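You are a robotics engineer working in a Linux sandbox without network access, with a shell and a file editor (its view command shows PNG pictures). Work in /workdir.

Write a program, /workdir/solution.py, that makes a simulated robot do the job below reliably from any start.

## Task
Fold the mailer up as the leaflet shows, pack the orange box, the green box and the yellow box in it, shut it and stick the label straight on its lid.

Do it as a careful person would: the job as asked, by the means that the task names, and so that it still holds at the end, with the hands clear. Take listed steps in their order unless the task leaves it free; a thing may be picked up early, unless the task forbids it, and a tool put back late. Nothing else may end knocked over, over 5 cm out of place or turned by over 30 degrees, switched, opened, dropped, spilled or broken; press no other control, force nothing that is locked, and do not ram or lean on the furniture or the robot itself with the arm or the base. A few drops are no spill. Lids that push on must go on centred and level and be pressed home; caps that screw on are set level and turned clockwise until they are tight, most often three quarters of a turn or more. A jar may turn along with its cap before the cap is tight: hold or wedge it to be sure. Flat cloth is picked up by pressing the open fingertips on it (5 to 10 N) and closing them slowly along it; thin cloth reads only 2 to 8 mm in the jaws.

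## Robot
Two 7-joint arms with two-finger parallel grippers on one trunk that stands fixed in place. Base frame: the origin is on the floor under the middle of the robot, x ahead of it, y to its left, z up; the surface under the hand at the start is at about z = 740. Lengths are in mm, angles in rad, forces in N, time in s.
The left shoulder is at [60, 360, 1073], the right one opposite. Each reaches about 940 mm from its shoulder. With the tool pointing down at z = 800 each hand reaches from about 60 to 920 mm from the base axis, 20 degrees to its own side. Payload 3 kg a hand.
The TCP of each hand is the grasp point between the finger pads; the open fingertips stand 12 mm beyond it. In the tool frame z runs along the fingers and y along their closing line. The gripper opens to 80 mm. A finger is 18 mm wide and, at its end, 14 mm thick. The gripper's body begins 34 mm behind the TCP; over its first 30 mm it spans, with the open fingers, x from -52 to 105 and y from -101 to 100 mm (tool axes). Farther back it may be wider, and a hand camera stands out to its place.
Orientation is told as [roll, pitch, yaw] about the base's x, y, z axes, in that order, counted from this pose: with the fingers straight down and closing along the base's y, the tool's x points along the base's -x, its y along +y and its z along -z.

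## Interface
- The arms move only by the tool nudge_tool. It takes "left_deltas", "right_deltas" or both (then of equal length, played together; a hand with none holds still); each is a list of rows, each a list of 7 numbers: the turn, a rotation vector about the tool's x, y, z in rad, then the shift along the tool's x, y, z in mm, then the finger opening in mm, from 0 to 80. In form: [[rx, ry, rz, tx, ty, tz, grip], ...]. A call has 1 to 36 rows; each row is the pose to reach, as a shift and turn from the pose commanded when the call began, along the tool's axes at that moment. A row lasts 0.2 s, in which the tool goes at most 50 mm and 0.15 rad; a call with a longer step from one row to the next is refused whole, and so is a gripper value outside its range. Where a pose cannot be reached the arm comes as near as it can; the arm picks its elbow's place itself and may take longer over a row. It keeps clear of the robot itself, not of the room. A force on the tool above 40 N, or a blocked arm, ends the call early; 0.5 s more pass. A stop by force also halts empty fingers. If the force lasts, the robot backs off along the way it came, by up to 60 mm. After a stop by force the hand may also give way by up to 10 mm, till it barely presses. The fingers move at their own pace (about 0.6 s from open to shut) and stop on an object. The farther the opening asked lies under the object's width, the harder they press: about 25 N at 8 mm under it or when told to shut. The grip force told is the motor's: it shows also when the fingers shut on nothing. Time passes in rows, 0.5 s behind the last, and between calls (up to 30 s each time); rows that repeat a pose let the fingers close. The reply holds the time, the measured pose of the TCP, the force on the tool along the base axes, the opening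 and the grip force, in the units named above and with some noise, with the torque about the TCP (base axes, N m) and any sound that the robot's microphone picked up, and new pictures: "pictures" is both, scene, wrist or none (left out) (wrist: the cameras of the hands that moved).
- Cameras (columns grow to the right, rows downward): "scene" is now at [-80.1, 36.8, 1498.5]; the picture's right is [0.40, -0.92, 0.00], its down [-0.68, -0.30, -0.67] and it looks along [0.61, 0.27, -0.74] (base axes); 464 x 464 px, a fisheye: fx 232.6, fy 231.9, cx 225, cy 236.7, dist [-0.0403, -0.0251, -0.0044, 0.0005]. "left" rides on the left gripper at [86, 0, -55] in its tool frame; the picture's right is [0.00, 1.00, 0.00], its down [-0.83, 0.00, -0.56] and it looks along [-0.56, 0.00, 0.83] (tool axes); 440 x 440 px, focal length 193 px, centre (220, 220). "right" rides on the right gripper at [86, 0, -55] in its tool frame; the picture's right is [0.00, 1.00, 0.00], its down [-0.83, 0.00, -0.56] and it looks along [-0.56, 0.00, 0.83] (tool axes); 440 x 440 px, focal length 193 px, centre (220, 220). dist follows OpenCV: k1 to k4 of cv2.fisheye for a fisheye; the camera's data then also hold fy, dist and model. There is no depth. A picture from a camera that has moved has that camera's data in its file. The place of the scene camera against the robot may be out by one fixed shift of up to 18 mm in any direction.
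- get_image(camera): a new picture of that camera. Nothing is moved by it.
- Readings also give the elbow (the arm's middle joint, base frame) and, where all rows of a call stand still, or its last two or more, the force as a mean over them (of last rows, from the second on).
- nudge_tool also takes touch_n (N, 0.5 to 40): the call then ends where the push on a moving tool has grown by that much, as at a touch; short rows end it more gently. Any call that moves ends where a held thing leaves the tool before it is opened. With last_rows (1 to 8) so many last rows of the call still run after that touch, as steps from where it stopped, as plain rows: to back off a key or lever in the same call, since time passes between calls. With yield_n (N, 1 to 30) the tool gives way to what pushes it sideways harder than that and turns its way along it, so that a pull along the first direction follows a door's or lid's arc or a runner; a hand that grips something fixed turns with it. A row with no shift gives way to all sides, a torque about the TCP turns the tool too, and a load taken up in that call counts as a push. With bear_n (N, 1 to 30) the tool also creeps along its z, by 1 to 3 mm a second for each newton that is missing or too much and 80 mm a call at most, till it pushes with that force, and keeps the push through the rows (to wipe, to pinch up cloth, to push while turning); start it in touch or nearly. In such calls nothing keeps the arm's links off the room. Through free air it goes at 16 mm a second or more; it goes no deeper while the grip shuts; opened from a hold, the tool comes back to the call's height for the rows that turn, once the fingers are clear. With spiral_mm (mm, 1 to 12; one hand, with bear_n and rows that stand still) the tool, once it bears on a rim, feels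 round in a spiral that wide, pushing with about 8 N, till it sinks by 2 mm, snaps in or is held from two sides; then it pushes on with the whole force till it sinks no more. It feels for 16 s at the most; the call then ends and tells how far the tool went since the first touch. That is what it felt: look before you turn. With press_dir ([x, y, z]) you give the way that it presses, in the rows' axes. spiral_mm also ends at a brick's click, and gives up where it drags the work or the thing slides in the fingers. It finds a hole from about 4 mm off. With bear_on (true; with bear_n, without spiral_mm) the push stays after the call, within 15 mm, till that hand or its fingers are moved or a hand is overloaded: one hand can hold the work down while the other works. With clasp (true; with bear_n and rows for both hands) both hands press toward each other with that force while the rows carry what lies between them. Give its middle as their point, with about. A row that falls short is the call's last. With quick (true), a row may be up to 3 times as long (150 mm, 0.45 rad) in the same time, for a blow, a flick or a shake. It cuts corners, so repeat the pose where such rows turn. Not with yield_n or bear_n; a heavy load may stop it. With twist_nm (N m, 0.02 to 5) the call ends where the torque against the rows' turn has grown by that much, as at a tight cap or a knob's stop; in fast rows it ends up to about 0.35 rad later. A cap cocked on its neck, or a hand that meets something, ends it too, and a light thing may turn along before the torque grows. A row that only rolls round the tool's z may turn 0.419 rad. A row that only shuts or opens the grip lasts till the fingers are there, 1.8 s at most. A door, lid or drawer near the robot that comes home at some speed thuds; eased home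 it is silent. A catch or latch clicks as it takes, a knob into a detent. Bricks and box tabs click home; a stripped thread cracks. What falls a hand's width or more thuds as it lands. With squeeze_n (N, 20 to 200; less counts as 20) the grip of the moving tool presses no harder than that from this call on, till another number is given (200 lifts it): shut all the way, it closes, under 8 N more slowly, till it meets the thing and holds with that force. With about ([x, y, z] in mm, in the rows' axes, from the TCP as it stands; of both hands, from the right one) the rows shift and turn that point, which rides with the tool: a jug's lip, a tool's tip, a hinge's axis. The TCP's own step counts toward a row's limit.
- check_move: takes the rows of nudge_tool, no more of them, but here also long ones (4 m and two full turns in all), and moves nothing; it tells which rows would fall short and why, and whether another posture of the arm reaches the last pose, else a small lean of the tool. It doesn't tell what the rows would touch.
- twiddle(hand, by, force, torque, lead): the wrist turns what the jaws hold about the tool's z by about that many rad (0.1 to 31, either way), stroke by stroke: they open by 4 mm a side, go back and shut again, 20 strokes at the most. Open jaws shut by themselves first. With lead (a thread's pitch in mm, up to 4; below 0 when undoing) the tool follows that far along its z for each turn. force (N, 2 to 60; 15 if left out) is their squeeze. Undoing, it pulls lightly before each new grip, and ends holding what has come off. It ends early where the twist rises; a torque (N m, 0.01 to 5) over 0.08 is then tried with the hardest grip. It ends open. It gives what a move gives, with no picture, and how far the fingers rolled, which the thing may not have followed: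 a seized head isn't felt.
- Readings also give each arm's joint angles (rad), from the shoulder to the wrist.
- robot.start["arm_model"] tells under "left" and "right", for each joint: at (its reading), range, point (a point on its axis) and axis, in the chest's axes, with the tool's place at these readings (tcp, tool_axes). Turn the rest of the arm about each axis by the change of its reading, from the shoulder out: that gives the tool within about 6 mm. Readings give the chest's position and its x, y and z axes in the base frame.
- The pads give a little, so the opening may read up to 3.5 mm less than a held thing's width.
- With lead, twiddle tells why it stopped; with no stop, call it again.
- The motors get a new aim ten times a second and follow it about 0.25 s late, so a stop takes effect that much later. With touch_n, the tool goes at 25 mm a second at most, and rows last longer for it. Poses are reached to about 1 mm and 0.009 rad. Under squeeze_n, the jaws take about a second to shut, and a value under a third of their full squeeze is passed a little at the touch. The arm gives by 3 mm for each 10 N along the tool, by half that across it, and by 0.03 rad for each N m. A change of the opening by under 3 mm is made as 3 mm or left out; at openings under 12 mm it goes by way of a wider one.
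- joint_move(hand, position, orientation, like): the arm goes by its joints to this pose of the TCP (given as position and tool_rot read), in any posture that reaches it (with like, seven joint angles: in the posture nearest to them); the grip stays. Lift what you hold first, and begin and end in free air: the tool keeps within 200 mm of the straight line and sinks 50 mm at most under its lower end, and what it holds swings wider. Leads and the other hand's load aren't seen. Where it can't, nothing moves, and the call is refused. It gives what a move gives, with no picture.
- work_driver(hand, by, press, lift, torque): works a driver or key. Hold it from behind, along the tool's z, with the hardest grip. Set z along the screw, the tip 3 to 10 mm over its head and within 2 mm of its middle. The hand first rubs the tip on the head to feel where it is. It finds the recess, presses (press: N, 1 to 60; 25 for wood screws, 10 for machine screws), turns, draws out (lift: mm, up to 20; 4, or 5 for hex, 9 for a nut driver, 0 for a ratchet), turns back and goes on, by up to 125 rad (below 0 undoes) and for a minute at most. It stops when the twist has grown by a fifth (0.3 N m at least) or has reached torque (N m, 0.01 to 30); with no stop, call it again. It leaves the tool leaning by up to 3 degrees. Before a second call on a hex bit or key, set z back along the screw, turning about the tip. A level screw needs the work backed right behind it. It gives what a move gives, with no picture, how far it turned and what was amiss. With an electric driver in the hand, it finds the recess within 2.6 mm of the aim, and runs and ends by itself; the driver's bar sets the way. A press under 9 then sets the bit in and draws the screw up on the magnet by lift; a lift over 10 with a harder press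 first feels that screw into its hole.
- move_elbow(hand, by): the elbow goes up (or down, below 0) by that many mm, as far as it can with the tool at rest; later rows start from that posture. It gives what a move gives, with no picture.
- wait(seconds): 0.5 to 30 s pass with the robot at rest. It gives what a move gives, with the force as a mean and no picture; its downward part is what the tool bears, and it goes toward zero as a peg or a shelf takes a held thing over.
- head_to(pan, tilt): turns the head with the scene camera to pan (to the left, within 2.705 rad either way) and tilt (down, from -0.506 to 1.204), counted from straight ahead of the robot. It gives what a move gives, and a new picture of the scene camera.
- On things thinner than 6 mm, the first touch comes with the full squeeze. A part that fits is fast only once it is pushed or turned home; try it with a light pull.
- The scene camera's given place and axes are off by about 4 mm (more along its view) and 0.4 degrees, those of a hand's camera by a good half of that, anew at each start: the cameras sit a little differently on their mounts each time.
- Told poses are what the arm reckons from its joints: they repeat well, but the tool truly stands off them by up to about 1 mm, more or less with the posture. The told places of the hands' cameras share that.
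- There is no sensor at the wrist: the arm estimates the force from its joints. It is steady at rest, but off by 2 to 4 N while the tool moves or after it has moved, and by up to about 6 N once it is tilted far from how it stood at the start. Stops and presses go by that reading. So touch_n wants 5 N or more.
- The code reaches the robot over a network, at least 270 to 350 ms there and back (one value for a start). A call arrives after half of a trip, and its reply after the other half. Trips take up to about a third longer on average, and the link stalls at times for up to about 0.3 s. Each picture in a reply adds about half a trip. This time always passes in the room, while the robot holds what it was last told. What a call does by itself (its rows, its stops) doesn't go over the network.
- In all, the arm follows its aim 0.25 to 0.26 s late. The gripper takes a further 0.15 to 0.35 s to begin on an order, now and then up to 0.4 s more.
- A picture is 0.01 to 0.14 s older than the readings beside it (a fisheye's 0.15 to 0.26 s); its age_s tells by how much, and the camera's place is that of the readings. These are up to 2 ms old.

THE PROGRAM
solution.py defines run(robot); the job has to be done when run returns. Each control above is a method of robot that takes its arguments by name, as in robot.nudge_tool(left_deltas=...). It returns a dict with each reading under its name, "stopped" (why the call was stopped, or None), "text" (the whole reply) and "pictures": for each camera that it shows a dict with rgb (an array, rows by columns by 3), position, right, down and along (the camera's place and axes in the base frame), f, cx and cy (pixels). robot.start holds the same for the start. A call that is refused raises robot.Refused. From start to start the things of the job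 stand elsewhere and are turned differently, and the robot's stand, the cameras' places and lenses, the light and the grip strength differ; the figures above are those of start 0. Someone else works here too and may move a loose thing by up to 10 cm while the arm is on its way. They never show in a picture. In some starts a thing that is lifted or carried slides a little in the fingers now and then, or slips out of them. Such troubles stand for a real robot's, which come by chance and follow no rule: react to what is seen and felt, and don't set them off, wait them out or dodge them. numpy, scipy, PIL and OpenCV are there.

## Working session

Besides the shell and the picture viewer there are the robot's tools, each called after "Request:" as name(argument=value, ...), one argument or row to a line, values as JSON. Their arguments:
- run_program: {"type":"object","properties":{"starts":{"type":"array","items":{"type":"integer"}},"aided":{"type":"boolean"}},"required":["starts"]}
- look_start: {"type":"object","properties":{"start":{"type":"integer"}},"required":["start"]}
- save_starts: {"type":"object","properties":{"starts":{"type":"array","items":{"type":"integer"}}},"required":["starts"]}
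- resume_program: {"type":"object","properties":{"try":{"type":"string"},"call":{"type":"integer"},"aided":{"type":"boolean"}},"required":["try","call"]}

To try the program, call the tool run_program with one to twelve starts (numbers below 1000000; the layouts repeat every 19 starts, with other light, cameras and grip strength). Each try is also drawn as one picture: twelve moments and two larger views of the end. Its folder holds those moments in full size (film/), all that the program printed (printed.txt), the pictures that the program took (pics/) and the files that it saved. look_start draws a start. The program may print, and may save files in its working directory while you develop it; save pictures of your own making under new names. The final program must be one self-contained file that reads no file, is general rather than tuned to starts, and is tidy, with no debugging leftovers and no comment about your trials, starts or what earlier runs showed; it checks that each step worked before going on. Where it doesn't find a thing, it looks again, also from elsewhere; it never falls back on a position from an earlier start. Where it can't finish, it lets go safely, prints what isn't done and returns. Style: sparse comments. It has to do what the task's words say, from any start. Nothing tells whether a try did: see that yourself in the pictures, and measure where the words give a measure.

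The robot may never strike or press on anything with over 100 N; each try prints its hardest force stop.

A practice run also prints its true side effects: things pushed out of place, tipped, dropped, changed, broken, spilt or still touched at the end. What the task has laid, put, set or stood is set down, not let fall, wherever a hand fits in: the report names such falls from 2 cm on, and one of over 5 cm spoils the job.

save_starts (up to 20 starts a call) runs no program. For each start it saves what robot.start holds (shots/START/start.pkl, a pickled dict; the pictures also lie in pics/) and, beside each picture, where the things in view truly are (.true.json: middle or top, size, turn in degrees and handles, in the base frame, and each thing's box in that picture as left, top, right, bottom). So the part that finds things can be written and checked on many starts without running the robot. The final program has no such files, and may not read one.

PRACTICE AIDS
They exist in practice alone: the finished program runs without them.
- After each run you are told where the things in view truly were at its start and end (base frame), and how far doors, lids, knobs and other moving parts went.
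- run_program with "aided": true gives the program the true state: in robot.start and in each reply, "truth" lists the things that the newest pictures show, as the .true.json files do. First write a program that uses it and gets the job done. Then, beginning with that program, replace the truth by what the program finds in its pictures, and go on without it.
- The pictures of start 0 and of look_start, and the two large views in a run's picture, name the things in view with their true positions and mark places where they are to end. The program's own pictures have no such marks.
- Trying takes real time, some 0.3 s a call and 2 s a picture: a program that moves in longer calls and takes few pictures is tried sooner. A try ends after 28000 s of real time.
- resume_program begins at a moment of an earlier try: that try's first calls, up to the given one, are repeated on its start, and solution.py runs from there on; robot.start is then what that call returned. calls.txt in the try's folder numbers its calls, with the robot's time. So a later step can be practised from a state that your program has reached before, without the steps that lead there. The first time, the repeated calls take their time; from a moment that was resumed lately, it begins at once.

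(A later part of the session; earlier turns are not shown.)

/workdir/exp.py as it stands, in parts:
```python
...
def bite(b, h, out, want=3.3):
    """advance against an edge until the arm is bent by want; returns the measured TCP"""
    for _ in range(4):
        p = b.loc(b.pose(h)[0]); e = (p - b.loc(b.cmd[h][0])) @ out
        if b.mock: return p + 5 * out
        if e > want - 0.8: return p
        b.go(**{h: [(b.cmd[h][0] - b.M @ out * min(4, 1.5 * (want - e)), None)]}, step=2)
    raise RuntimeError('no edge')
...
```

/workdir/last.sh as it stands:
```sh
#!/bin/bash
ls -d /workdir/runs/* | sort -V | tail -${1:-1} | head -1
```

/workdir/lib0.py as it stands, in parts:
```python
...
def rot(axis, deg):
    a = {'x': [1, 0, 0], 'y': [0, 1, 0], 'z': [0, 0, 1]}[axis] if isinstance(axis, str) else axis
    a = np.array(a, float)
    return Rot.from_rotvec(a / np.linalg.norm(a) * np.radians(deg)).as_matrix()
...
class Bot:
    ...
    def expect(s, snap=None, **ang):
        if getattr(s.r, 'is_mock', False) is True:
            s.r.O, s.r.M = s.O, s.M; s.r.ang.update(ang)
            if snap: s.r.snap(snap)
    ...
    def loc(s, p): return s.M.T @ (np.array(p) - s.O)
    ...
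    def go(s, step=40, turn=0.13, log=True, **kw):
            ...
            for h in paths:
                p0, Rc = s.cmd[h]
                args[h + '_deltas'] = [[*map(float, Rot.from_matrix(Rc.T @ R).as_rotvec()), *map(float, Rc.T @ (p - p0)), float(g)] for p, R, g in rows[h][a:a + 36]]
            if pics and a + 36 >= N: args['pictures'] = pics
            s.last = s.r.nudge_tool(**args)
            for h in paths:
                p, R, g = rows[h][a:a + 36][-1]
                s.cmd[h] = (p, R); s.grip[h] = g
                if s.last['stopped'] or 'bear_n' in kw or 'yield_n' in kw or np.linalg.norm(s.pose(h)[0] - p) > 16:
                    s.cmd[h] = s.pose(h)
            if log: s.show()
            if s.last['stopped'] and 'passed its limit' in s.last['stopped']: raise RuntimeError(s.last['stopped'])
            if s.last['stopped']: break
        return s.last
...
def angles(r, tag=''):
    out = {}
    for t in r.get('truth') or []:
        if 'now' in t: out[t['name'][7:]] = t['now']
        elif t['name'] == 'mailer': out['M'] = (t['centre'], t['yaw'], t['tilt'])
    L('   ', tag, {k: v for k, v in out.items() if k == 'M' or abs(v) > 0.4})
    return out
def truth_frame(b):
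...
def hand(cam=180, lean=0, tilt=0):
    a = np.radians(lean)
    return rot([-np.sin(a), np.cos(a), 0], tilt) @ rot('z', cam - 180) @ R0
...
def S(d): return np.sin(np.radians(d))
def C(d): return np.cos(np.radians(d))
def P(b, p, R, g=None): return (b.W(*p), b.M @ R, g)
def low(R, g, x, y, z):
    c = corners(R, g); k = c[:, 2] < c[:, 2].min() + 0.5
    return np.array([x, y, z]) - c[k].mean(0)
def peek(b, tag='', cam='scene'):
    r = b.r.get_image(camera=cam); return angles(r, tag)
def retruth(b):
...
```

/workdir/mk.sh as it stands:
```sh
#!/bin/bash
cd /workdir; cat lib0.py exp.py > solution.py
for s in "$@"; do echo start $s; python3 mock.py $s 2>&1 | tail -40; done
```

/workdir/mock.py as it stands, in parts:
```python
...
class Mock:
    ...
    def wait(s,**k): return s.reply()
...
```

Request:
run_program(
  starts=[0],
  aided=true,
)

```text
start 0: the program ran to its end; ended at 31 s after 15 calls; force stops 0; side effects: sk box is still touched; picture: runs/015_start0/film.png
truly, at the start (base frame, mm): mailer middle [523.0, 65.0, 741.0], turned -95.0 degrees; orange box middle [584.0, -273.0, 756.0], turned -84.0 degrees; mailer inside top [527.0, 64.0, 743.0], turned -95.0 degrees; green box middle [668.0, -269.0, 756.0], turned -91.0 degrees; yellow box middle [752.0, -264.0, 756.0], turned -85.0 degrees; label middle [661.0, 444.0, 815.0], turned -91.0 degrees; mailer left back ear middle [629.0, 179.0, 741.0], turned to 0.0 degrees (shut 90.0, open 0.0); mailer left outer wall middle [534.0, 199.0, 741.0], turned to 0.0 degrees (shut 90.0, open 0.0); mailer left wall top middle [537.0, 239.0, 741.0], turned to 0.0 degrees (shut 90.0, open 0.0); mailer left inner wall middle [540.0, 278.0, 741.0], turned to 0.0 degrees (shut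 90.0, open 0.0); mailer left lid wing middle [726.0, 163.0, 741.0], turned to 0.0 degrees (shut 90.0, open 0.0); mailer right inner wall middle [506.0, -149.0, 741.0], turned to 0.0 degrees (shut 90.0, open 0.0); mailer back wall middle [621.0, 57.0, 741.0], turned to -0.0 degrees (shut 90.0, open 0.0); service kit board middle [669.0, -268.0, 744.0], turned -87.0 degrees; mailer left front ear middle [437.0, 195.0, 741.0], turned to -0.0 degrees (shut 90.0, open 0.0); mailer right wall top middle [509.0, -110.0, 741.0], turned to 0.0 degrees (shut 90.0, open 0.0)
truly, at the end (base frame, mm): mailer middle [526.0, 66.0, 741.0], turned -95.0 degrees; orange box middle [584.0, -273.0, 756.0], turned -84.0 degrees; mailer inside top [529.0, 65.0, 743.0], turned -95.0 degrees; green box middle [668.0, -269.0, 756.0], turned -91.0 degrees; yellow box middle [752.0, -264.0, 756.0], turned -85.0 degrees; mailer back wall middle [623.0, 57.0, 741.0], turned to 0.0 degrees (shut 90.0, open 0.0); mailer front wall middle [428.0, 75.0, 742.0], turned to -0.0 degrees (shut 90.0, open 0.0); mailer right back ear middle [610.0, -65.0, 742.0], turned to 0.0 degrees (shut 90.0, open 0.0); mailer left front ear middle [441.0, 197.0, 742.0], turned to -0.0 degrees (shut 90.0, open 0.0); mailer right outer wall middle [513.0, -69.0, 742.0], turned to 0.0 degrees (shut 90.0, open 0.0); mailer lid middle [719.0, 48.0, 742.0], turned to -0.0 degrees (shut 90.0, open 0.0); mailer right wall top middle [509.0, -109.0, 742.0], turned to -0.0 degrees (shut 90.0, open 0.0); mailer right front ear middle [418.0, -48.0, 742.0], turned to 0.0 degrees (shut 90.0, open 0.0); mailer left back ear middle [633.0, 179.0, 742.0], turned to 0.0 degrees (shut 90.0, open 0.0); mailer left outer wall middle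 [538.0, 200.0, 742.0], turned to 0.0 degrees (shut 90.0, open 0.0); mailer right lid wing middle [709.0, -66.0, 742.0], turned to 0.0 degrees (shut 90.0, open 0.0)
truly, parts that move: mailer left back ear turns from 90 (shut) to 0 (open) degrees: 0 at the start, 0 to 0 on the way, 0 at the end; mailer left outer wall turns from 90 (shut) to 0 (open) degrees: 0 at the start, 0 to 0 on the way, 0 at the end; mailer left wall top turns from 90 (shut) to 0 (open) degrees: 0 at the start, 0 to 0 on the way, 0 at the end; mailer left inner wall turns from 90 (shut) to 0 (open) degrees: 0 at the start, 0 to 0 on the way, 0 at the end; mailer left lid wing turns from 90 (shut) to 0 (open) degrees: 0 at the start, 0 to 0 on the way, 0 at the end; mailer right inner wall turns from 90 (shut) to 0 (open) degrees: 0 at the start, 0 to 0 on the way, 0 at the end; mailer back wall turns from 90 (shut) to 0 (open) degrees: -0 at the start, -0 to -0 on the way, 0 at the end; mailer left front ear turns from 90 (shut) to 0 (open) degrees: -0 at the start, -0 to -0 on the way, -0 at the end
```

```bash
cd /workdir && cat $(./last.sh)/log.txt | cut -c1-260
```

```text
t=2.9 l [-165.4   25.5  119.5] e[-0.4  0.5 -0.5] F[ 0.5 -0.5  0.1] w0 r [ 41.7 -24.6  94.4] e[-0.2  0.4 -0.3] F[-1.1 -0.6 -0.1] w80  
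t=4.3 l [-151.9   25.1   19.4] e[ 0.1  0.1 -0.6] F[ 1.7 -0.5  1.3] w0 r [ 42.  -24.4  21.8] e[0.1 0.6 0.1] F[-0.1  0.9 -0.3] w80  
t=7.3 l [-152.7   24.9   12.5] e[-0.7 -0.1  0.3] F[ 1.4 -0.1  1.4] w0 r [ 42.6 -24.   18. ] e[ 0.7  1.  11.3] F[-7.7 -5.7 24. ] w80  
t=8.9 l [-152.6   24.9   12.5] e[-0.6 -0.1  0.3] F[ 1.5 -0.1  1.3] w0 r [ 42.6 -24.   18.1] e[ 4.7  1.  11.4] F[-1.1 -2.6 21.2] w80  
t=10.8 l [-142.3   25.8   11.9] e[-3.8  0.8 -0.3] F[-9.4  0.7  3.3] w0 r [ 43.  -23.9  18.1] e[ 5.1  1.1 11.4] F[ 2.2 -0.3 19.2] w80  
t=12.3 l [-142.    26.    11.9] e[-4.2  1.  -1.3] F[-10.4   1.6   1.3] w0 r [ 43.1 -23.9  18.1] e[ 5.2  1.1 11.4] F[ 2.6 -0.3 18.9] w80  
    1 {'M': ([524.0, 65.0, 741.0], -95.0, 0)}
t=14.1 l [-141.9   26.    12.5] e[-4.   1.  -1.9] F[-8.7  2.1 -0.2] w0 r [ 43.3 -23.8  18. ] e[ 5.4  1.2 11.3] F[ 2.7 -0.3 18.9] w80  
    2 {'M': ([525.0, 65.0, 741.0], -95.0, 0), 'front wall': 0.5}
t=16.0 l [-142.2   26.3   14.6] e[-3.4  1.3 -1.5] F[-7.2  2.5 -0.9] w0 r [ 43.6 -23.7  18. ] e[ 5.7  1.3 11.3] F[ 3.4 -0.  18.7] w80  
    4 {'M': ([525.0, 65.0, 741.0], -95.0, 0), 'front wall': 2.8}
t=18.0 l [-142.8   25.9   16.5] e[-3.3  0.9 -1.2] F[-5.3  3.  -1.3] w0 r [ 43.8 -23.7  18. ] e[ 5.9  1.3 11.3] F[ 3.8  0.1 18.6] w80  
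    6 {'M': ([525.0, 65.0, 741.0], -95.0, 0), 'front wall': 4.2}
t=20.2 l [-142.9   26.1   19.5] e[-2.5  1.1 -0.5] F[-6.2  2.9 -2.2] w0 r [ 43.9 -23.9  17.8] e[ 6.   1.1 11.1] F[ 4.4 -0.7 18.5] w80  
    9 {'M': ([526.0, 66.0, 741.0], -95.0, 0), 'front wall': 6.7}
t=22.2 l [-143.3   25.5   21.7] e[-2.4  0.5 -0.4] F[-7.4  2.  -1.8] w0 r [ 43.9 -23.9  17.8] e[ 6.   1.1 11.1] F[ 4.5 -0.6 18.6] w80  
    12 {'M': ([526.0, 66.0, 741.0], -95.0, 0), 'front wall': 8.7}
t=24.1 l [-139.7   25.4   26.8] e[ 0.4  0.4 -0.1] F[-0.8  1.4 -1.7] w0 r [ 43.9 -23.9  17.8] e[ 6.   1.1 11.1] F[ 4.  -0.6 18.8] w80  
    16 {'M': ([526.0, 66.0, 741.0], -95.0, 0)}
t=26.2 l [-137.6   24.7   33.8] e[ 0.4 -0.3 -0.1] F[ 0.1  1.2 -1.5] w0 r [ 43.9 -23.9  17.8] e[ 6.   1.1 11.1] F[ 3.9 -0.6 18.8] w80  
    22 {'M': ([526.0, 66.0, 741.0], -95.0, 0)}
t=28.5 l [-134.8   25.    42.9] e[-0.5  0.   0.1] F[ 0.9  1.9 -0.4] w0 r [ 43.8 -23.9  17.8] e[ 5.9  1.1 11.1] F[ 3.9 -0.7 18.9] w80  
    30 {'M': ([526.0, 66.0, 741.0], -95.0, 0)}
t=31.0 l [-128.2   24.8   53.2] e[-0.2 -0.2 -0.1] F[ 0.6  2.  -1.1] w0 r [ 43.8 -23.9  17.8] e[ 5.9  1.1 11.1] F[ 3.8 -0.7 19. ] w80  
    40 {'M': ([526.0, 66.0, 741.0], -95.0, 0)}
```

```bash
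cd /workdir && cp exp_a.py exp.py && cat >> exp.py <<'E'
def padpt(R, out, g=80):
    """tip edge of the pad that faces against out, from the TCP"""
    return R @ [0, np.sign(R[:, 1] @ out) * g / 2, 12]
def run(robot):
    b = Bot(robot)
    truth_frame(b); b.expect()
    H, U = 'right', 'left'; out = np.array([-1., 0, 0])
    RH = hand(180, 0, 36); Y = 35; YH = -30; XH = 20
    def at(x, z, lean):
        R = hand(90, 180, lean)
        return P(b, np.array([x, Y, z]) - padpt(R, out), R, 80)
    b.go(**{H: [P(b, low(RH, 80, XH, YH, 80), RH, 80)], U: [at(-145, 100, 3)]})
    b.go(**{H: [P(b, low(RH, 80, XH, YH, 7), RH, 80)], U: [at(-145, 10, 3)]})
    b.go(**{H: [P(b, low(RH, 80, XH, YH, -4), RH, 80), P(b, low(RH, 80, XH - 3, YH, -8), RH, 80)], U: [at(-145, 0.7, 3)] * 2}, step=1.6)
    b.go(**{U: [at(-130, 0.7, 3)]}, step=3)
    x0 = (bite(b, U, out, 3.3) + padpt(hand(90, 180, 3), out))[0] + 73
    def tip(th):
        d = np.interp(th, [0, 25, 60], [3.5, 3.5, 1.5])
        return at(x0 - (73 - d) * C(th) - 1.5 * S(th), 2.2 + (73 - d) * S(th) - 1.5 * C(th) - np.interp(th, [0, 20, 60], [0, 1, 3]), 3)
    for t in (1, 2, 4, 6, 9, 12, 16, 22, 30, 40, 50, 60):
        r = b.go(**{U: [tip(t), (None, None), (None, None)]}, pictures='wrist', step=3, turn=0.05); angles(r, t)
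    r = b.go(**{U: [at(-150, 60, 3)]}, pictures='wrist', step=5, turn=0.05); angles(r, 'rel')
E
./mk.sh 0
```

```text
start 0
1  lbody/rcam:23.1
2  lgrip7/rcam:22.0 lbody/rcam:23.1
3  rfing+/base:-11.0 rfing-/base:-11.0 lgrip7/rcam:22.0 lbody/rcam:22.8
4  lbody/rbody:18.7 lbody/rcam:21.5 lgrip7/rcam:22.0 lwrist/rfore2:23.5
5  lbody/rbody:20.6 lbody/rcam:21.6 lgrip7/rcam:22.1 lwrist/rfore2:24.8
6  lbody/rbody:21.0 lbody/rcam:21.6 lgrip7/rcam:22.3 lwrist/rfore2:24.7
7  lbody/rcam:21.6 lbody/rbody:21.9 lgrip7/rcam:22.8 lwrist/rfore2:24.5
8  lbody/rcam:21.6 lbody/rbody:22.6 lgrip7/rcam:23.4 lwrist/rfore2:24.2
9  lbody/rcam:21.6 lbody/rbody:23.2 lwrist/rfore2:23.9 lgrip7/rcam:24.1
10  lbody/rcam:21.6 lwrist/rfore2:23.2 lbody/rbody:24.1
11  lbody/rcam:21.6 lwrist/rfore2:22.2 lbody/rbody:24.9
12  lwrist/rfore2:19.4 lbody/rcam:21.8 lgrip7/rfore2:25.0
13  lwrist/rfore2:16.7 lgrip7/rfore2:18.1 lbody/rcam:22.1
14  lgrip7/rfore2:7.0 lwrist/rfore2:12.5 ll6/rfore2:21.5 lbody/rcam:23.6 lbody/rbody:24.5
15  lgrip7/rfore2:-4.9 lwrist/rfore2:10.9 ll6/rfore2:13.8 lbody/rbody:21.4 ll7/rfore2:23.1 lblock/rcam:23.9 lbody/rl7:24.3
16  lgrip7/rfore2:-19.5 ll6/rfore2:2.4 lwrist/rfore2:8.0 ll7/rfore2:8.5 lblock/rcam:12.5 lbody/rbody:16.4 lbody/rfore2:19.0
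17  lgrip7/rfore2:-16.7 ll6/rfore2:6.7 lwrist/rfore2:10.8 ll7/rfore2:12.7 lblock/rcam:17.1 lbody/rfore2:19.5 lbody/rbody:20.1
```

Request:
run_program(
  starts=[0],
  aided=true,
)

```text
start 0: the program ran to its end; ended at 36 s after 17 calls; force stops 0; side effects: sk box is still touched; picture: runs/016_start0/film.png
truly, at the start (base frame, mm): mailer middle [523.0, 65.0, 741.0], turned -95.0 degrees; orange box middle [584.0, -273.0, 756.0], turned -84.0 degrees; mailer inside top [527.0, 64.0, 743.0], turned -95.0 degrees; green box middle [668.0, -269.0, 756.0], turned -91.0 degrees; yellow box middle [752.0, -264.0, 756.0], turned -85.0 degrees; label middle [661.0, 444.0, 815.0], turned -91.0 degrees; mailer left back ear middle [629.0, 179.0, 741.0], turned to 0.0 degrees (shut 90.0, open 0.0); mailer left outer wall middle [534.0, 199.0, 741.0], turned to 0.0 degrees (shut 90.0, open 0.0); mailer left wall top middle [537.0, 239.0, 741.0], turned to 0.0 degrees (shut 90.0, open 0.0); mailer left inner wall middle [540.0, 278.0, 741.0], turned to 0.0 degrees (shut 90.0, open 0.0); mailer left lid wing middle [726.0, 163.0, 741.0], turned to 0.0 degrees (shut 90.0, open 0.0); mailer right inner wall middle [506.0, -149.0, 741.0], turned to 0.0 degrees (shut 90.0, open 0.0); mailer back wall middle [621.0, 57.0, 741.0], turned to -0.0 degrees (shut 90.0, open 0.0); service kit board middle [669.0, -268.0, 744.0], turned -87.0 degrees; mailer left front ear middle [437.0, 195.0, 741.0], turned to -0.0 degrees (shut 90.0, open 0.0); mailer right wall top middle [509.0, -110.0, 741.0], turned to 0.0 degrees (shut 90.0, open 0.0)
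truly, at the end (base frame, mm): mailer middle [525.0, 65.0, 741.0], turned -95.0 degrees; orange box middle [584.0, -273.0, 756.0], turned -84.0 degrees; mailer inside top [529.0, 65.0, 743.0], turned -95.0 degrees; green box middle [668.0, -269.0, 756.0], turned -91.0 degrees; yellow box middle [752.0, -264.0, 756.0], turned -85.0 degrees; label middle [661.0, 444.0, 815.0], turned -91.0 degrees; mailer front wall middle [428.0, 74.0, 741.0], turned to 0.0 degrees (shut 90.0, open 0.0); mailer back wall middle [623.0, 57.0, 741.0], turned to 0.0 degrees (shut 90.0, open 0.0); mailer right outer wall middle [513.0, -69.0, 741.0], turned to 0.0 degrees (shut 90.0, open 0.0); mailer left front ear middle [439.0, 196.0, 742.0], turned to 0.0 degrees (shut 90.0, open 0.0); mailer right back ear middle [611.0, -65.0, 742.0], turned to 0.0 degrees (shut 90.0, open 0.0); mailer right wall top middle [510.0, -109.0, 742.0], turned to -0.0 degrees (shut 90.0, open 0.0); mailer right front ear middle [418.0, -48.0, 742.0], turned to 0.0 degrees (shut 90.0, open 0.0); mailer left outer wall middle [537.0, 200.0, 742.0], turned to 0.0 degrees (shut 90.0, open 0.0); mailer right inner wall middle [506.0, -148.0, 742.0], turned to -0.0 degrees (shut 90.0, open 0.0); mailer right lid wing middle [709.0, -66.0, 742.0], turned to 0.0 degrees (shut 90.0, open 0.0)
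truly, parts that move: mailer left back ear turns from 90 (shut) to 0 (open) degrees: 0 at the start, 0 to 0 on the way, 0 at the end; mailer left outer wall turns from 90 (shut) to 0 (open) degrees: 0 at the start, 0 to 0 on the way, 0 at the end; mailer left wall top turns from 90 (shut) to 0 (open) degrees: 0 at the start, 0 to 0 on the way, -0 at the end; mailer left inner wall turns from 90 (shut) to 0 (open) degrees: 0 at the start, 0 to 0 on the way, 0 at the end; mailer left lid wing turns from 90 (shut) to 0 (open) degrees: 0 at the start, 0 to 0 on the way, 0 at the end; mailer right inner wall turns from 90 (shut) to 0 (open) degrees: 0 at the start, 0 to 0 on the way, -0 at the end; mailer back wall turns from 90 (shut) to 0 (open) degrees: -0 at the start, -0 to -0 on the way, 0 at the end; mailer left front ear turns from 90 (shut) to 0 (open) degrees: -0 at the start, -0 to -0 on the way, 0 at the end
```

```bash
cd /workdir && cat $(./last.sh)/log.txt | cut -c1-260
```

```text
t=3.3 l [-106.2   34.9  113.7] e[-0.5 -0.1 -0.4] F[ 0.7 -0.6  0.6] w80 r [ 19.5 -29.2  95.1] e[-0.2  0.8  0.1] F[-1.1  1.7  0. ] w80  
t=4.8 l [-105.5   35.2   24.1] e[0.1 0.2 0. ] F[ 2.9 -0.6  2.1] w80 r [ 19.6 -29.8  22.7] e[-0.2  0.2  0.7] F[ 0.1  0.6 -0.2] w80  
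t=7.9 l [-106.1   34.6   15. ] e[-0.4 -0.4  0.2] F[1.5 0.5 2. ] w80 r [ 20.3 -29.8  18.3] e[ 3.5  0.2 11.3] F[-1.7 -3.7 24.3] w80  
t=9.8 l [-93.9  35.2  14.3] e[-3.2  0.2 -0.5] F[-7.6  1.   2.8] w80 r [ 20.5 -29.3  18. ] e[ 3.8  0.7 11. ] F[-0.2 -2.2 23.8] w80  
t=11.4 l [-93.7  35.3  14.3] e[-3.3  0.3 -1.6] F[-7.1  0.9  1.2] w80 r [ 20.7 -29.3  18. ] e[ 4.   0.7 11. ] F[-0.1 -2.2 24.1] w80  
    1 {'M': ([524.0, 65.0, 741.0], -95.0, 0)}
t=13.1 l [-93.2  35.8  15.5] e[-2.8  0.8 -1.6] F[-7.   0.8  0.4] w80 r [ 20.8 -29.3  18. ] e[ 4.1  0.7 11. ] F[ 0.4 -2.  23.9] w80  
    2 {'M': ([525.0, 65.0, 741.0], -95.0, 0), 'front wall': 1.1}
t=14.8 l [-93.2  35.8  18.3] e[-2.9  0.8 -1.1] F[-4.9  1.4 -0.8] w80 r [ 20.9 -29.3  18. ] e[ 4.2  0.7 11. ] F[ 0.4 -2.1 23.9] w80  
    4 {'M': ([525.0, 65.0, 741.0], -95.0, 0), 'front wall': 3.1}
t=16.6 l [-93.2  35.8  20.2] e[-3.1  0.8 -1.5] F[-5.2  1.7 -1. ] w80 r [ 20.9 -29.3  18. ] e[ 4.2  0.7 11. ] F[ 0.4 -2.  23.9] w80  
    6 {'M': ([525.0, 65.0, 741.0], -95.0, 0), 'front wall': 4.8}
t=18.4 l [-92.7  36.   24.2] e[-2.9  1.  -1. ] F[-3.8  1.8 -1.7] w80 r [ 21.  -29.2  18. ] e[ 4.3  0.8 11. ] F[ 0.7 -2.  23.7] w80  
    9 {'M': ([525.0, 65.0, 741.0], -95.0, 0), 'front wall': 7.7}
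t=20.3 l [-92.1  36.1  27.1] e[-2.9  1.1 -1.6] F[-4.5  0.9 -2.1] w80 r [ 21.2 -29.1  18.1] e[ 4.5  0.9 11.1] F[ 0.9 -1.6 23.6] w80  
    12 {'M': ([525.0, 65.0, 741.0], -95.0, 0), 'front wall': 10.1}
t=22.2 l [-88.2  34.8  33.1] e[-0.1 -0.2 -0.1] F[ 0.3 -1.  -0.3] w80 r [ 21.3 -29.   18.1] e[ 4.6  1.  11.1] F[ 0.8 -1.5 23.8] w80  
    16 {'M': ([525.0, 65.0, 741.0], -95.0, 0)}
t=24.3 l [-85.8  35.2  39.5] e[ 0.1  0.2 -0.3] F[ 1.  -0.6 -2.1] w80 r [ 21.3 -28.9  18.1] e[ 4.5  1.1 11.1] F[ 0.8 -1.6 23.8] w80  
    22 {'M': ([525.0, 65.0, 741.0], -95.0, 0)}
t=26.6 l [-82.3  35.3  47.8] e[-0.2  0.3 -0.6] F[ 1.3 -0.3 -1. ] w80 r [ 21.3 -28.9  18.1] e[ 4.5  1.1 11.1] F[ 0.8 -1.5 23.9] w80  
    30 {'M': ([525.0, 65.0, 741.0], -95.0, 0)}
t=28.9 l [-75.8  35.2  58.2] e[-0.1  0.2 -0.2] F[ 1.4 -0.3 -0.6] w80 r [ 21.3 -28.9  18.1] e[ 4.5  1.1 11.1] F[ 0.8 -1.5 23.8] w80  
    40 {'M': ([525.0, 65.0, 741.0], -95.0, 0)}
t=31.2 l [-68.4  34.8  66.2] e[-0.7 -0.2 -0.9] F[ 1.8  0.3 -1.3] w80 r [ 21.3 -28.9  18.1] e[ 4.5  1.1 11.1] F[ 0.8 -1.5 24. ] w80  
    50 {'M': ([525.0, 65.0, 741.0], -95.0, 0)}
t=32.7 l [-68.4  34.8  66.2] e[-10.4  -0.2  -8.2] F[ 1.9  0.4 -1.2] w80 r [ 21.3 -28.9  18.1] e[ 4.5  1.1 11.1] F[ 0.7 -1.4 23.9] w80  ['left hand out of reach, approached as far as the arm can: row 2 (row 2: the arm would meet the other arm; short by 5.0 mm a
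    60 {'M': ([525.0, 65.0, 741.0], -95.0, 0)}
t=36.0 l [-121.4   34.4   65.7] e[-10.7  -0.6  -8.4] F[ 3.8  1.1 -0.3] w80 r [ 21.3 -28.9  18.1] e[ 4.5  1.1 11.1] F[ 0.9 -1.7 23.7] w80  
    rel {'M': ([525.0, 65.0, 741.0], -95.0, 0)}
```

```bash
cd /workdir && cp exp_a.py exp.py && cat >> exp.py <<'E'
def run(robot):
    b = Bot(robot)
    truth_frame(b); b.expect()
    H, U = 'left', 'right'; out = np.array([-1., 0, 0])
    RH = hand(180, 0, 38); Y = -60; YH = 25; XH = 30; R = hand(180, 180, 28)
    def at(x, z): return P(b, np.array([x, Y, z]) - R @ [-9, 0, 12], R, 0)
    b.go(**{H: [P(b, low(RH, 80, XH, YH, 80), RH, 80)], U: [at(-150, 100)]})
    b.go(**{H: [P(b, low(RH, 80, XH, YH, 7), RH, 80)], U: [at(-150, -12)]})
    b.go(**{H: [P(b, low(RH, 80, XH, YH, -4), RH, 80), P(b, low(RH, 80, XH - 3, YH, -8), RH, 80)], U: [at(-129, -12)] * 2}, step=1.6)
    def tip(th):
        r = np.interp(th, [0, 25, 50, 70], [73, 73, 66, 57])
        e = np.array([-61.5 - r * C(th) - 1.5 * S(th), Y, 1.5 + r * S(th) - 1.5 * C(th)]) + R[:, 2] * np.interp(th, [0, 25, 50, 70], [13, 13, 6, 0])
        return at(e[0], e[2])
    p = 0
    for t in (3, 6, 12, 20, 30, 45, 60, 90, 120, 150, 165):
        r = b.go(**{U: [tip(x) for x in np.linspace(p, t, 1 + (t - p) // 3)[1:]] + [(None, None), (None, None)]}, pictures='wrist', step=5, turn=0.05); angles(r, t); p = t; b.expect(F=t)
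    for t in (150, 120, 90, 70):
        r = b.go(**{U: [tip(x) for x in np.linspace(p, t, 1 + (p - t) // 5)[1:]] + [(None, None), (None, None)]}, pictures='wrist', step=5, turn=0.05); angles(r, t); p = t; b.expect(F=t)
E
./mk.sh 0
```

```text
start 0
1  IK right err31 margin0.00 j7
2  rcam/table:-10.3 rstalk/table:4.3 IK right err126 margin0.00 j7
3  lfing+/base:-11.0 lfing-/base:-11.0 rcam/table:-10.3 rstalk/table:4.3 IK right err109 margin0.00 j7
4  rcam/table:-6.0 IK right err3 margin0.00 j7
5  rcam/table:-2.1 IK right err3 margin0.00 j7
6  rcam/table:1.7 IK right err3 margin0.00 j7
7  rfing+/F:-5.4 rfing-/F:-5.4 rcam/table:7.9 IK right err3 margin0.00 j7
8  rfing+/F:-6.9 rfing-/F:-6.9 IK right err2 margin0.00 j7
9  rfing+/F:-8.8 rfing-/F:-8.8 IK right err0 margin0.00 j7
10  rfing+/F:-11.6 rfing-/F:-11.6 IK right err0 margin0.02 j7
11  rfing+/F:-10.2 rfing-/F:-10.2 IK right err0 margin0.05 j7
12  rfing+/F:-14.8 rfing-/F:-14.8 IK right err0 margin0.10 j7
13  rfing+/F:-25.3 rfing-/F:-25.3 lcam/rbody:12.7 IK right err0 margin0.13 j7
14  rfing+/F:-14.8 rfing-/F:-14.8 lcam/rbody:9.6 IK right err0 margin0.15 j7
15  lcam/rbody:9.9 IK right err0 margin0.15 j7
16  lcam/rbody:13.4 IK right err0 margin0.13 j7
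17  IK right err0 margin0.09 j7
18  IK right err0 margin0.06 j7
```

Request:
run_program(
  starts=[0],
  aided=true,
)

```text
start 0: the program ran to its end; ended at 48 s after 18 calls; force stops 0; side effects: sk box is still touched; picture: runs/017_start0/film.png
truly, at the start (base frame, mm): mailer middle [523.0, 65.0, 741.0], turned -95.0 degrees; orange box middle [584.0, -273.0, 756.0], turned -84.0 degrees; mailer inside top [527.0, 64.0, 743.0], turned -95.0 degrees; green box middle [668.0, -269.0, 756.0], turned -91.0 degrees; yellow box middle [752.0, -264.0, 756.0], turned -85.0 degrees; label middle [661.0, 444.0, 815.0], turned -91.0 degrees; mailer left back ear middle [629.0, 179.0, 741.0], turned to 0.0 degrees (shut 90.0, open 0.0); mailer left outer wall middle [534.0, 199.0, 741.0], turned to 0.0 degrees (shut 90.0, open 0.0); mailer left wall top middle [537.0, 239.0, 741.0], turned to 0.0 degrees (shut 90.0, open 0.0); mailer left inner wall middle [540.0, 278.0, 741.0], turned to 0.0 degrees (shut 90.0, open 0.0); mailer left lid wing middle [726.0, 163.0, 741.0], turned to 0.0 degrees (shut 90.0, open 0.0); mailer right inner wall middle [506.0, -149.0, 741.0], turned to 0.0 degrees (shut 90.0, open 0.0); mailer back wall middle [621.0, 57.0, 741.0], turned to -0.0 degrees (shut 90.0, open 0.0); service kit board middle [669.0, -268.0, 744.0], turned -87.0 degrees; mailer left front ear middle [437.0, 195.0, 741.0], turned to -0.0 degrees (shut 90.0, open 0.0); mailer right wall top middle [509.0, -110.0, 741.0], turned to 0.0 degrees (shut 90.0, open 0.0)
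truly, at the end (base frame, mm): mailer middle [524.0, 64.0, 741.0], turned -94.0 degrees; orange box middle [584.0, -273.0, 756.0], turned -84.0 degrees; mailer inside top [528.0, 64.0, 743.0], turned -94.0 degrees; green box middle [668.0, -269.0, 756.0], turned -91.0 degrees; yellow box middle [752.0, -264.0, 756.0], turned -85.0 degrees; label middle [661.0, 444.0, 815.0], turned -91.0 degrees; mailer right front ear middle [439.0, -49.0, 776.0], turned to -26.2 degrees (shut 90.0, open 0.0); mailer front wall middle [460.0, 69.0, 778.0], turned to 86.3 degrees (shut 90.0, open 0.0); mailer back wall middle [622.0, 57.0, 741.0], turned to 0.0 degrees (shut 90.0, open 0.0); mailer left outer wall middle [534.0, 199.0, 741.0], turned to 0.0 degrees (shut 90.0, open 0.0); mailer left back ear middle [630.0, 179.0, 742.0], turned to 0.0 degrees (shut 90.0, open 0.0); mailer right outer wall middle [513.0, -70.0, 742.0], turned to 0.0 degrees (shut 90.0, open 0.0); mailer left front ear middle [456.0, 189.0, 776.0], turned to -28.4 degrees (shut 90.0, open 0.0); mailer left wall top middle [537.0, 239.0, 742.0], turned to -0.0 degrees (shut 90.0, open 0.0); mailer right wall top middle [510.0, -110.0, 742.0], turned to -0.0 degrees (shut 90.0, open 0.0); mailer right back ear middle [611.0, -66.0, 742.0], turned to 0.0 degrees (shut 90.0, open 0.0)
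truly, parts that move: mailer left back ear turns from 90 (shut) to 0 (open) degrees: 0 at the start, 0 to 0 on the way, 0 at the end; mailer left outer wall turns from 90 (shut) to 0 (open) degrees: 0 at the start, 0 to 0 on the way, 0 at the end; mailer left wall top turns from 90 (shut) to 0 (open) degrees: 0 at the start, 0 to 0 on the way, -0 at the end; mailer left inner wall turns from 90 (shut) to 0 (open) degrees: 0 at the start, 0 to 0 on the way, 0 at the end; mailer left lid wing turns from 90 (shut) to 0 (open) degrees: 0 at the start, 0 to 0 on the way, 0 at the end; mailer right inner wall turns from 90 (shut) to 0 (open) degrees: 0 at the start, 0 to 0 on the way, 0 at the end; mailer back wall turns from 90 (shut) to 0 (open) degrees: -0 at the start, -0 to -0 on the way, 0 at the end; mailer left front ear turns from 90 (shut) to 0 (open) degrees: -0 at the start, -59.5 to -0 on the way, -28.4 at the end
```

```bash
cd /workdir && cat $(./last.sh)/log.txt | cut -c1-260
```

```text
t=3.7 l [30.2 24.6 95. ] e[-0.  -0.4  0. ] F[ 0.5 -2.3  1.7] w80 r [-163.5  -60.4  106. ] e[ 0.1 -0.4 -0.4] F[ 0.  -0.5 -0.4] w0  
t=5.3 l [30.4 24.8 21.7] e[ 0.1 -0.2 -0.3] F[ 1.8 -2.1  0.9] w80 r [-163.7  -59.8   -5.2] e[-0.1  0.2  0.4] F[-0.4  0.7 -1. ] w0  
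t=9.9 l [30.6 24.9 17.2] e[ 3.3 -0.1 10.2] F[ 0.7 -0.2 24.8] w80 r [-142.7  -59.6   -5.6] e[-0.1  0.4  0. ] F[-0.6 -0.2  0.2] w0  
t=11.6 l [30.6 24.9 17.2] e[ 3.3 -0.1 10.2] F[ 0.6 -0.4 24.5] w80 r [-142.4  -59.3   -1.7] e[-0.4  0.7 -0.4] F[-1.3 -0.1 -0.6] w0  
    3 {'M': ([523.0, 65.0, 741.0], -95.0, 0), 'front wall': 0.7}
t=13.3 l [30.6 24.9 17.2] e[ 3.3 -0.1 10.2] F[ 0.8 -0.3 24.6] w80 r [-142.3  -59.6    2.6] e[-0.5  0.4  0.1] F[-2.7 -1.2 -1.5] w0  
    6 {'M': ([523.0, 65.0, 741.0], -95.0, 0), 'front wall': 3.8}
t=15.2 l [30.7 24.9 17.2] e[ 3.4 -0.1 10.2] F[ 0.9 -0.4 24.5] w80 r [-141.5  -59.8    9.9] e[-0.8  0.2 -0.2] F[-2.4 -0.1 -2.4] w0  
    12 {'M': ([523.0, 64.0, 741.0], -95.0, 0), 'front wall': 9.7}
t=17.5 l [30.8 24.8 17.2] e[ 3.5 -0.2 10.2] F[ 1.3 -0.6 24.4] w80 r [-139.1  -60.2   19.4] e[-1.  -0.2 -0.5] F[-2.2 -0.6 -4.6] w0  
    20 {'M': ([524.0, 64.0, 742.0], -95.0, 0), 'front wall': 17.1}
t=19.8 l [30.9 24.8 17.2] e[ 3.6 -0.2 10.2] F[ 1.6 -0.7 24.2] w80 r [-134.1  -59.9   32. ] e[-1.7  0.1 -0.1] F[-4.7 -2.2 -2.3] w0  
    30 {'M': ([524.0, 64.0, 741.0], -95.0, 0), 'front wall': 27.9}
t=22.3 l [30.9 24.7 17.2] e[ 3.7 -0.3 10.2] F[ 1.7 -0.8 24.1] w80 r [-122.   -59.3   48. ] e[-1.7  0.7  0.1] F[-2.8 -0.4 -1.1] w0  
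    45 {'M': ([524.0, 64.0, 741.0], -94.0, 0), 'front wall': 43.8}
t=24.7 l [31.  24.7 17.2] e[ 3.8 -0.3 10.2] F[ 1.8 -0.9 23.9] w80 r [-107.8  -59.5   59. ] e[-2.1  0.5  1.3] F[-4.8 -1.   1.6] w0  
    60 {'M': ([524.0, 64.0, 741.0], -94.0, 0), 'front wall': 58.2}
t=28.2 l [31.  24.7 17.2] e[ 3.8 -0.3 10.2] F[ 1.9 -0.9 24. ] w80 r [-77.7 -59.5  65.3] e[-1.1  0.5  0.4] F[-3.5  0.3 -1.2] w0  
    90 {'M': ([524.0, 64.0, 741.0], -94.0, 0), 'front wall': 87.4}
t=31.7 l [31.  24.7 17.2] e[ 3.8 -0.3 10.2] F[ 1.8 -1.  24. ] w80 r [-48.9 -59.1  59.4] e[-1.   0.9  1.4] F[-2.9  1.2  1.7] w0  
    120 {'M': ([524.0, 64.0, 741.0], -94.0, 0), 'front wall': 117.4}
t=35.2 l [31.  24.7 17.2] e[ 3.8 -0.3 10.2] F[ 2.4 -0.8 23.5] w80 r [-28.6 -59.3  41.5] e[-2.1  0.7  3.8] F[-6.9 -2.2  8.6] w0  
    150 {'M': ([524.0, 64.0, 741.0], -94.0, 0), 'front wall': 145.1, 'right front ear': -22.2, 'left front ear': -22.2}
t=37.7 l [31.1 24.7 17.2] e[ 3.9 -0.3 10.2] F[ 3.  -1.  22.8] w80 r [-23.6 -59.   33.5] e[-3.2  1.   9.4] F[-9.8 -4.8 22.7] w0  
    165 {'M': ([524.0, 64.0, 741.0], -94.0, 0), 'right front ear': -54.5, 'front wall': 155.6, 'left front ear': -59.5}
t=39.8 l [31.1 24.7 17.2] e[ 3.9 -0.3 10.2] F[ 2.1 -0.8 23.9] w80 r [-26.8 -59.4  38.5] e[-0.3  0.6  0.8] F[-0.9  0.8  3.7] w0  
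    150 {'M': ([524.0, 64.0, 741.0], -94.0, 0), 'right front ear': -40.2, 'front wall': 148.6, 'left front ear': -41.3}
t=42.4 l [31.1 24.7 17.2] e[ 3.9 -0.3 10.2] F[ 2.  -0.8 23.9] w80 r [-48.5 -59.7  58.3] e[-0.7  0.3  0.3] F[-1.6 -0.8  0.4] w0  
    120 {'M': ([524.0, 64.0, 741.0], -94.0, 0), 'right front ear': -26.2, 'front wall': 118.4, 'left front ear': -28.4}
t=45.1 l [31.1 24.7 17.2] e[ 3.9 -0.3 10.2] F[ 2.  -0.8 24. ] w80 r [-76.9 -60.1  64.6] e[-0.3 -0.1 -0.3] F[-0.4 -0.1  0. ] w0  
    90 {'M': ([524.0, 64.0, 741.0], -94.0, 0), 'right front ear': -26.2, 'front wall': 88.1, 'left front ear': -28.4}
t=47.4 l [31.1 24.7 17.2] e[ 3.9 -0.3 10.2] F[ 1.9 -0.9 24. ] w80 r [-95.7 -59.8  61.1] e[0.3 0.2 0.2] F[1.3 0.1 1.1] w0  
    70 {'M': ([524.0, 64.0, 741.0], -94.0, 0), 'right front ear': -26.2, 'front wall': 86.3, 'left front ear': -28.4}
```

```bash
cd /workdir
grep -E "^    " runs/012_start2/log.txt | cut -c1-140 | head -14
sed -i "s/if s.last\['stopped'\] or 'bear_n' in kw/if s.last['stopped'] or 'out of reach' in s.last['text'] or 'bear_n' in kw/" lib0.py
cat > exp.py <<'E'
HN = {1: 'left', -1: 'right'}
def press(b, h, x, y, R, g=80, depth=10):
    b.go(**{h: [P(b, low(R, g, x, y, 7), R, g)]})
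    b.go(**{h: [P(b, low(R, g, x, y, 3 - depth), R, g)]}, step=1.6)
def cage(b, x, y):
    s = 1 if np.arctan2(b.M[1, 0], b.M[0, 0]) > 0 else -1
    def at(gap, z): return {HN[k]: P(b, (k * s * (77 + gap), k * (160 + gap), z + 12), hand(-90 * k), 0) for k in (1, -1)}
    def go(*poses, **kw): b.go(**{h: [p[h] for p in poses] for h in HN.values()}, **kw)
    go(at(8, 120), at(8, 8)); go(at(8, 0.5), at(0.3, 0.5), step=2.5); b.expect('cage')
    O0, a0 = b.O.copy(), np.degrees(np.arctan2(b.M[1, 0], b.M[0, 0])); O1 = np.array([x, y, 740.])
    n = int(max(np.linalg.norm(O1 - O0) / 8, abs(a0) / 2)) + 1; path = []
    for t in np.arange(1, n + 1) / n:
        b.O, b.M = O0 + t * (O1 - O0), rot('z', a0 * (1 - t)); path.append(at(0.3, 0.5))
    b.expect(); go(*path, at(0.3, 0.5), at(0.3, 0.5), at(3, 0.5), at(5, 10), at(5, 100))
def front(b):
    H, U = 'right', 'left'
    RH = hand(180, 0, 38); Y = 55; YH = -30; XH = 30; R = hand(180, 180, 20)
    def at(x, z): return P(b, np.array([x, Y, z]) - R @ [-9, 0, 12], R, 0)
    b.go(**{H: [P(b, low(RH, 80, XH, YH, 80), RH, 80)], U: [at(-150, 100)]})
    b.go(**{H: [P(b, low(RH, 80, XH, YH, 7), RH, 80)], U: [at(-145, -13)]})
    b.go(**{H: [P(b, low(RH, 80, XH, YH, -4), RH, 80), P(b, low(RH, 80, XH - 3, YH, -8), RH, 80)], U: [at(-131, -13)] * 2}, step=1.6)
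    def tip(th):
        r = np.interp(th, [0, 25, 50, 70, 90], [70.5, 70.5, 71, 71, 60])
        e = np.array([-61.5 - r * C(th) - 1.5 * S(th), Y, 1.5 + r * S(th) - 1.5 * C(th)]) + R[:, 2] * np.interp(th, [0, 70, 90], [13, 13, 0])
        return at(e[0], e[2])
    b.expect(F=150)
    b.go(**{U: [tip(t) for t in [*range(0, 140, 5), *range(140, 157, 2)]]}); b.expect('F'); peek(b, 'F', U)
    b.r.wait(seconds=8)
    b.go(**{U: [tip(t) for t in range(150, 69, -10)] + [at(-105, 80), at(-105, 150)]})
    b.expect(F=86); peek(b, 'rel', U)
    b.go(**{H: [P(b, low(RH, 80, XH, YH, 100), RH, 80)]})
def clasp(b, x, y0, ln, top, bite=4.0):
    def at(th, d, dz=0):
        R = lambda k: hand(-90 * k, 90 * k, np.interp(th, [8, 50], [0, 20]))
        return {HN[k]: P(b, np.array([x, k * (y0 + (ln - d) * C(th) + 1.5 * S(th)), 1.5 + (ln - d) * S(th) - 1.5 * C(th) + dz]) - R(k) @ [9, 0, 12], R(k), 0) for k in (1, -1)}
    def go(*poses, **kw): b.go(**{h: [p[h] for p in poses] for h in HN.values()}, **kw)
    go(at(0, -8, 130), at(0, -8, 8)); go(at(0, -8, 0), at(0, bite, 0), at(0, bite, 0), step=2.5); b.expect('clasp')
    go(*[at(t, np.interp(t, [30, 70], [bite, 2])) for t in range(3, top + 1, 3)]); peek(b, 'clasp', 'left')
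    go(*[at(t, -4, -3) for t in range(top - 6, 15, -8)], at(20, -15, 0), at(20, -15, 100))
def back(b):
    R = hand(90, -90, 50); rad = 110
    def tip(th, y=-104.5, off=12):
        return P(b, np.array([61.5 + rad * C(th) - off * S(th), y, 1.5 + rad * S(th) + off * C(th) + 0.8]) - R @ [9, 0, 12] + [14, 0, 0], R, 0)
    RH = hand(180, 180, 0)
    b.go(left=[P(b, (-10, 20, 160), RH, 80)], right=[P(b, b.loc(tip(0, -165)[0]) + [0, 0, 80], R, 0)])
    b.go(left=[P(b, (-10, 20, 19), RH, 80)], right=[tip(0, -150, 14)])
    b.go(left=[P(b, (-10, 20, 6), RH, 80)], right=[tip(0, -130)], step=1.8)
    b.go(right=[tip(0)], step=4); b.expect('hook', rW=45); peek(b, 'hook', 'right')
    b.go(right=[tip(t) for t in range(4, 97, 4)]); b.expect('B95', B=92, lid=10); peek(b, 'B95', 'right')
    b.go(right=[tip(t) for t in range(88, 39, -8)]); b.expect(B=50); peek(b, 'rel', 'right')
    RH = hand(90)
    b.go(left=[P(b, (-10, 20, 150), hand(), 80), P(b, (0, 208, 150), RH, 80)])
    press(b, 'left', 0, 208, RH)
    b.go(right=[tip(t) for t in range(44, 121, 4)]); b.expect('B120', B=116); peek(b, 'B120', 'right')
    b.go(right=[tip(t) for t in range(124, 149, 3)]); b.expect('B148', B=142); peek(b, 'B148', 'right')
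    b.r.wait(seconds=8)
    b.go(right=[tip(t) for t in range(140, 59, -8)] + [tip(60, -190)]); b.expect(B=82); peek(b, 'rel', 'right')
    b.go(left=[P(b, (0, 208, 100), RH, 80)])
def park(b):
    b.go(left=[P(b, (0, 300, 260), hand())], right=[P(b, (0, -300, 260), hand())]); retruth(b)
def run(robot):
    b = Bot(robot)
    truth_frame(b); b.expect()
    cage(b, 500, 65); retruth(b)
    front(b)
    clasp(b, 205, 87.5, 62.5, 63); b.expect(lW=27, rW=27)
    back(b)
    park(b)
E
./mk.sh 0
```

```text
    rel {'M': ([455.0, -38.0, 742.0], -91.0, 0), 'left front ear': 27.6}
    90 {'M': ([456.0, -38.0, 742.0], -91.0, 0), 'left front ear': 88.4, 'right back ear': 1.3}
    rel dwell 0 {'M': ([456.0, -38.0, 742.0], -91.0, 0), 'left front ear': 44.7, 'right back ear': 1.3}
    90 {'M': ([456.0, -38.0, 742.0], -91.0, 0), 'left front ear': 88.5, 'right back ear': 1.3}
    rel dwell 0 {'M': ([456.0, -38.0, 742.0], -91.0, 0), 'left front ear': 47.5, 'right back ear': 1.3}
    90 {'M': ([456.0, -38.0, 742.0], -91.0, 0), 'left front ear': 88.8, 'right back ear': 1.3}
    rel dwell 0 {'M': ([456.0, -38.0, 742.0], -91.0, 0), 'left front ear': 49.1, 'right back ear': 1.3}
    90 {'M': ([456.0, -38.0, 742.0], -91.0, 0), 'left front ear': 88.6, 'right back ear': 1.3}
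    rel dwell 1 {'M': ([456.0, -38.0, 742.0], -91.0, 0), 'left front ear': 50.9, 'right back ear': 1.2}
    90 {'M': ([456.0, -38.0, 742.0], -91.0, 0), 'left front ear': 88.2, 'right back ear': 1.2}
    rel dwell 2 {'M': ([456.0, -38.0, 742.0], -91.0, 0), 'left front ear': 50.9, 'right back ear': 1.1}
    130 {'M': ([456.0, -38.0, 742.0], -91.0, 0), 'left front ear': 128.0, 'right back ear': 1.1}
    rel dwell 0 {'M': ([456.0, -38.0, 742.0], -91.0, 0), 'left front ear': 67.1, 'right back ear': 1.1}
    150 {'M': ([456.0, -38.0, 742.0], -91.0, 0), 'left front ear': 148.2, 'right back ear': 1.1}
start 0
5  lcam/table:5.1 IK left err0 margin0.10 j6
6  rfing+/base:-11.0 rfing-/base:-11.0 lcam/table:5.1 IK left err0 margin0.11 j6
7  lfing+/F:-4.2 lfing-/F:-4.2 lbody/rcam:-2.2 lcam/table:5.9 lbody/rstalk:11.9
8  lfing+/F:-6.3 lfing-/F:-6.3 lbody/rcam:-2.9 lbody/rstalk:11.5 lgrip7/rcam:23.4
9  lbody/rcam:-0.6 lbody/rstalk:13.0
11  lfore2/rfore2:5.7 lbody/rcam:24.9
12  lfore2/rfore2:6.8
13  lfore2/rfore2:7.0
16  rblock/table:4.8
17  lfing+/base:-9.0 lfing-/base:-9.0 rblock/table:2.8 lstalk/F:4.5
18  rfing+/rW:-15.4 rfing-/rW:-15.3 rblock/table:2.8
19  rfing+/rW:-9.8 rfing-/rW:-9.1
20  rbody/rW:0.6
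23  lfing+/lI:-10.0 lfing-/lI:-10.0
24  rfing+/rW:-17.2 rfing-/rW:-10.6 rbody/rW:0.6
25  rfing-/rW:-12.0 rfing+/rW:-7.7 rcam/rW:-0.1 rbody/rW:0.6 rcam/lid:5.7
```

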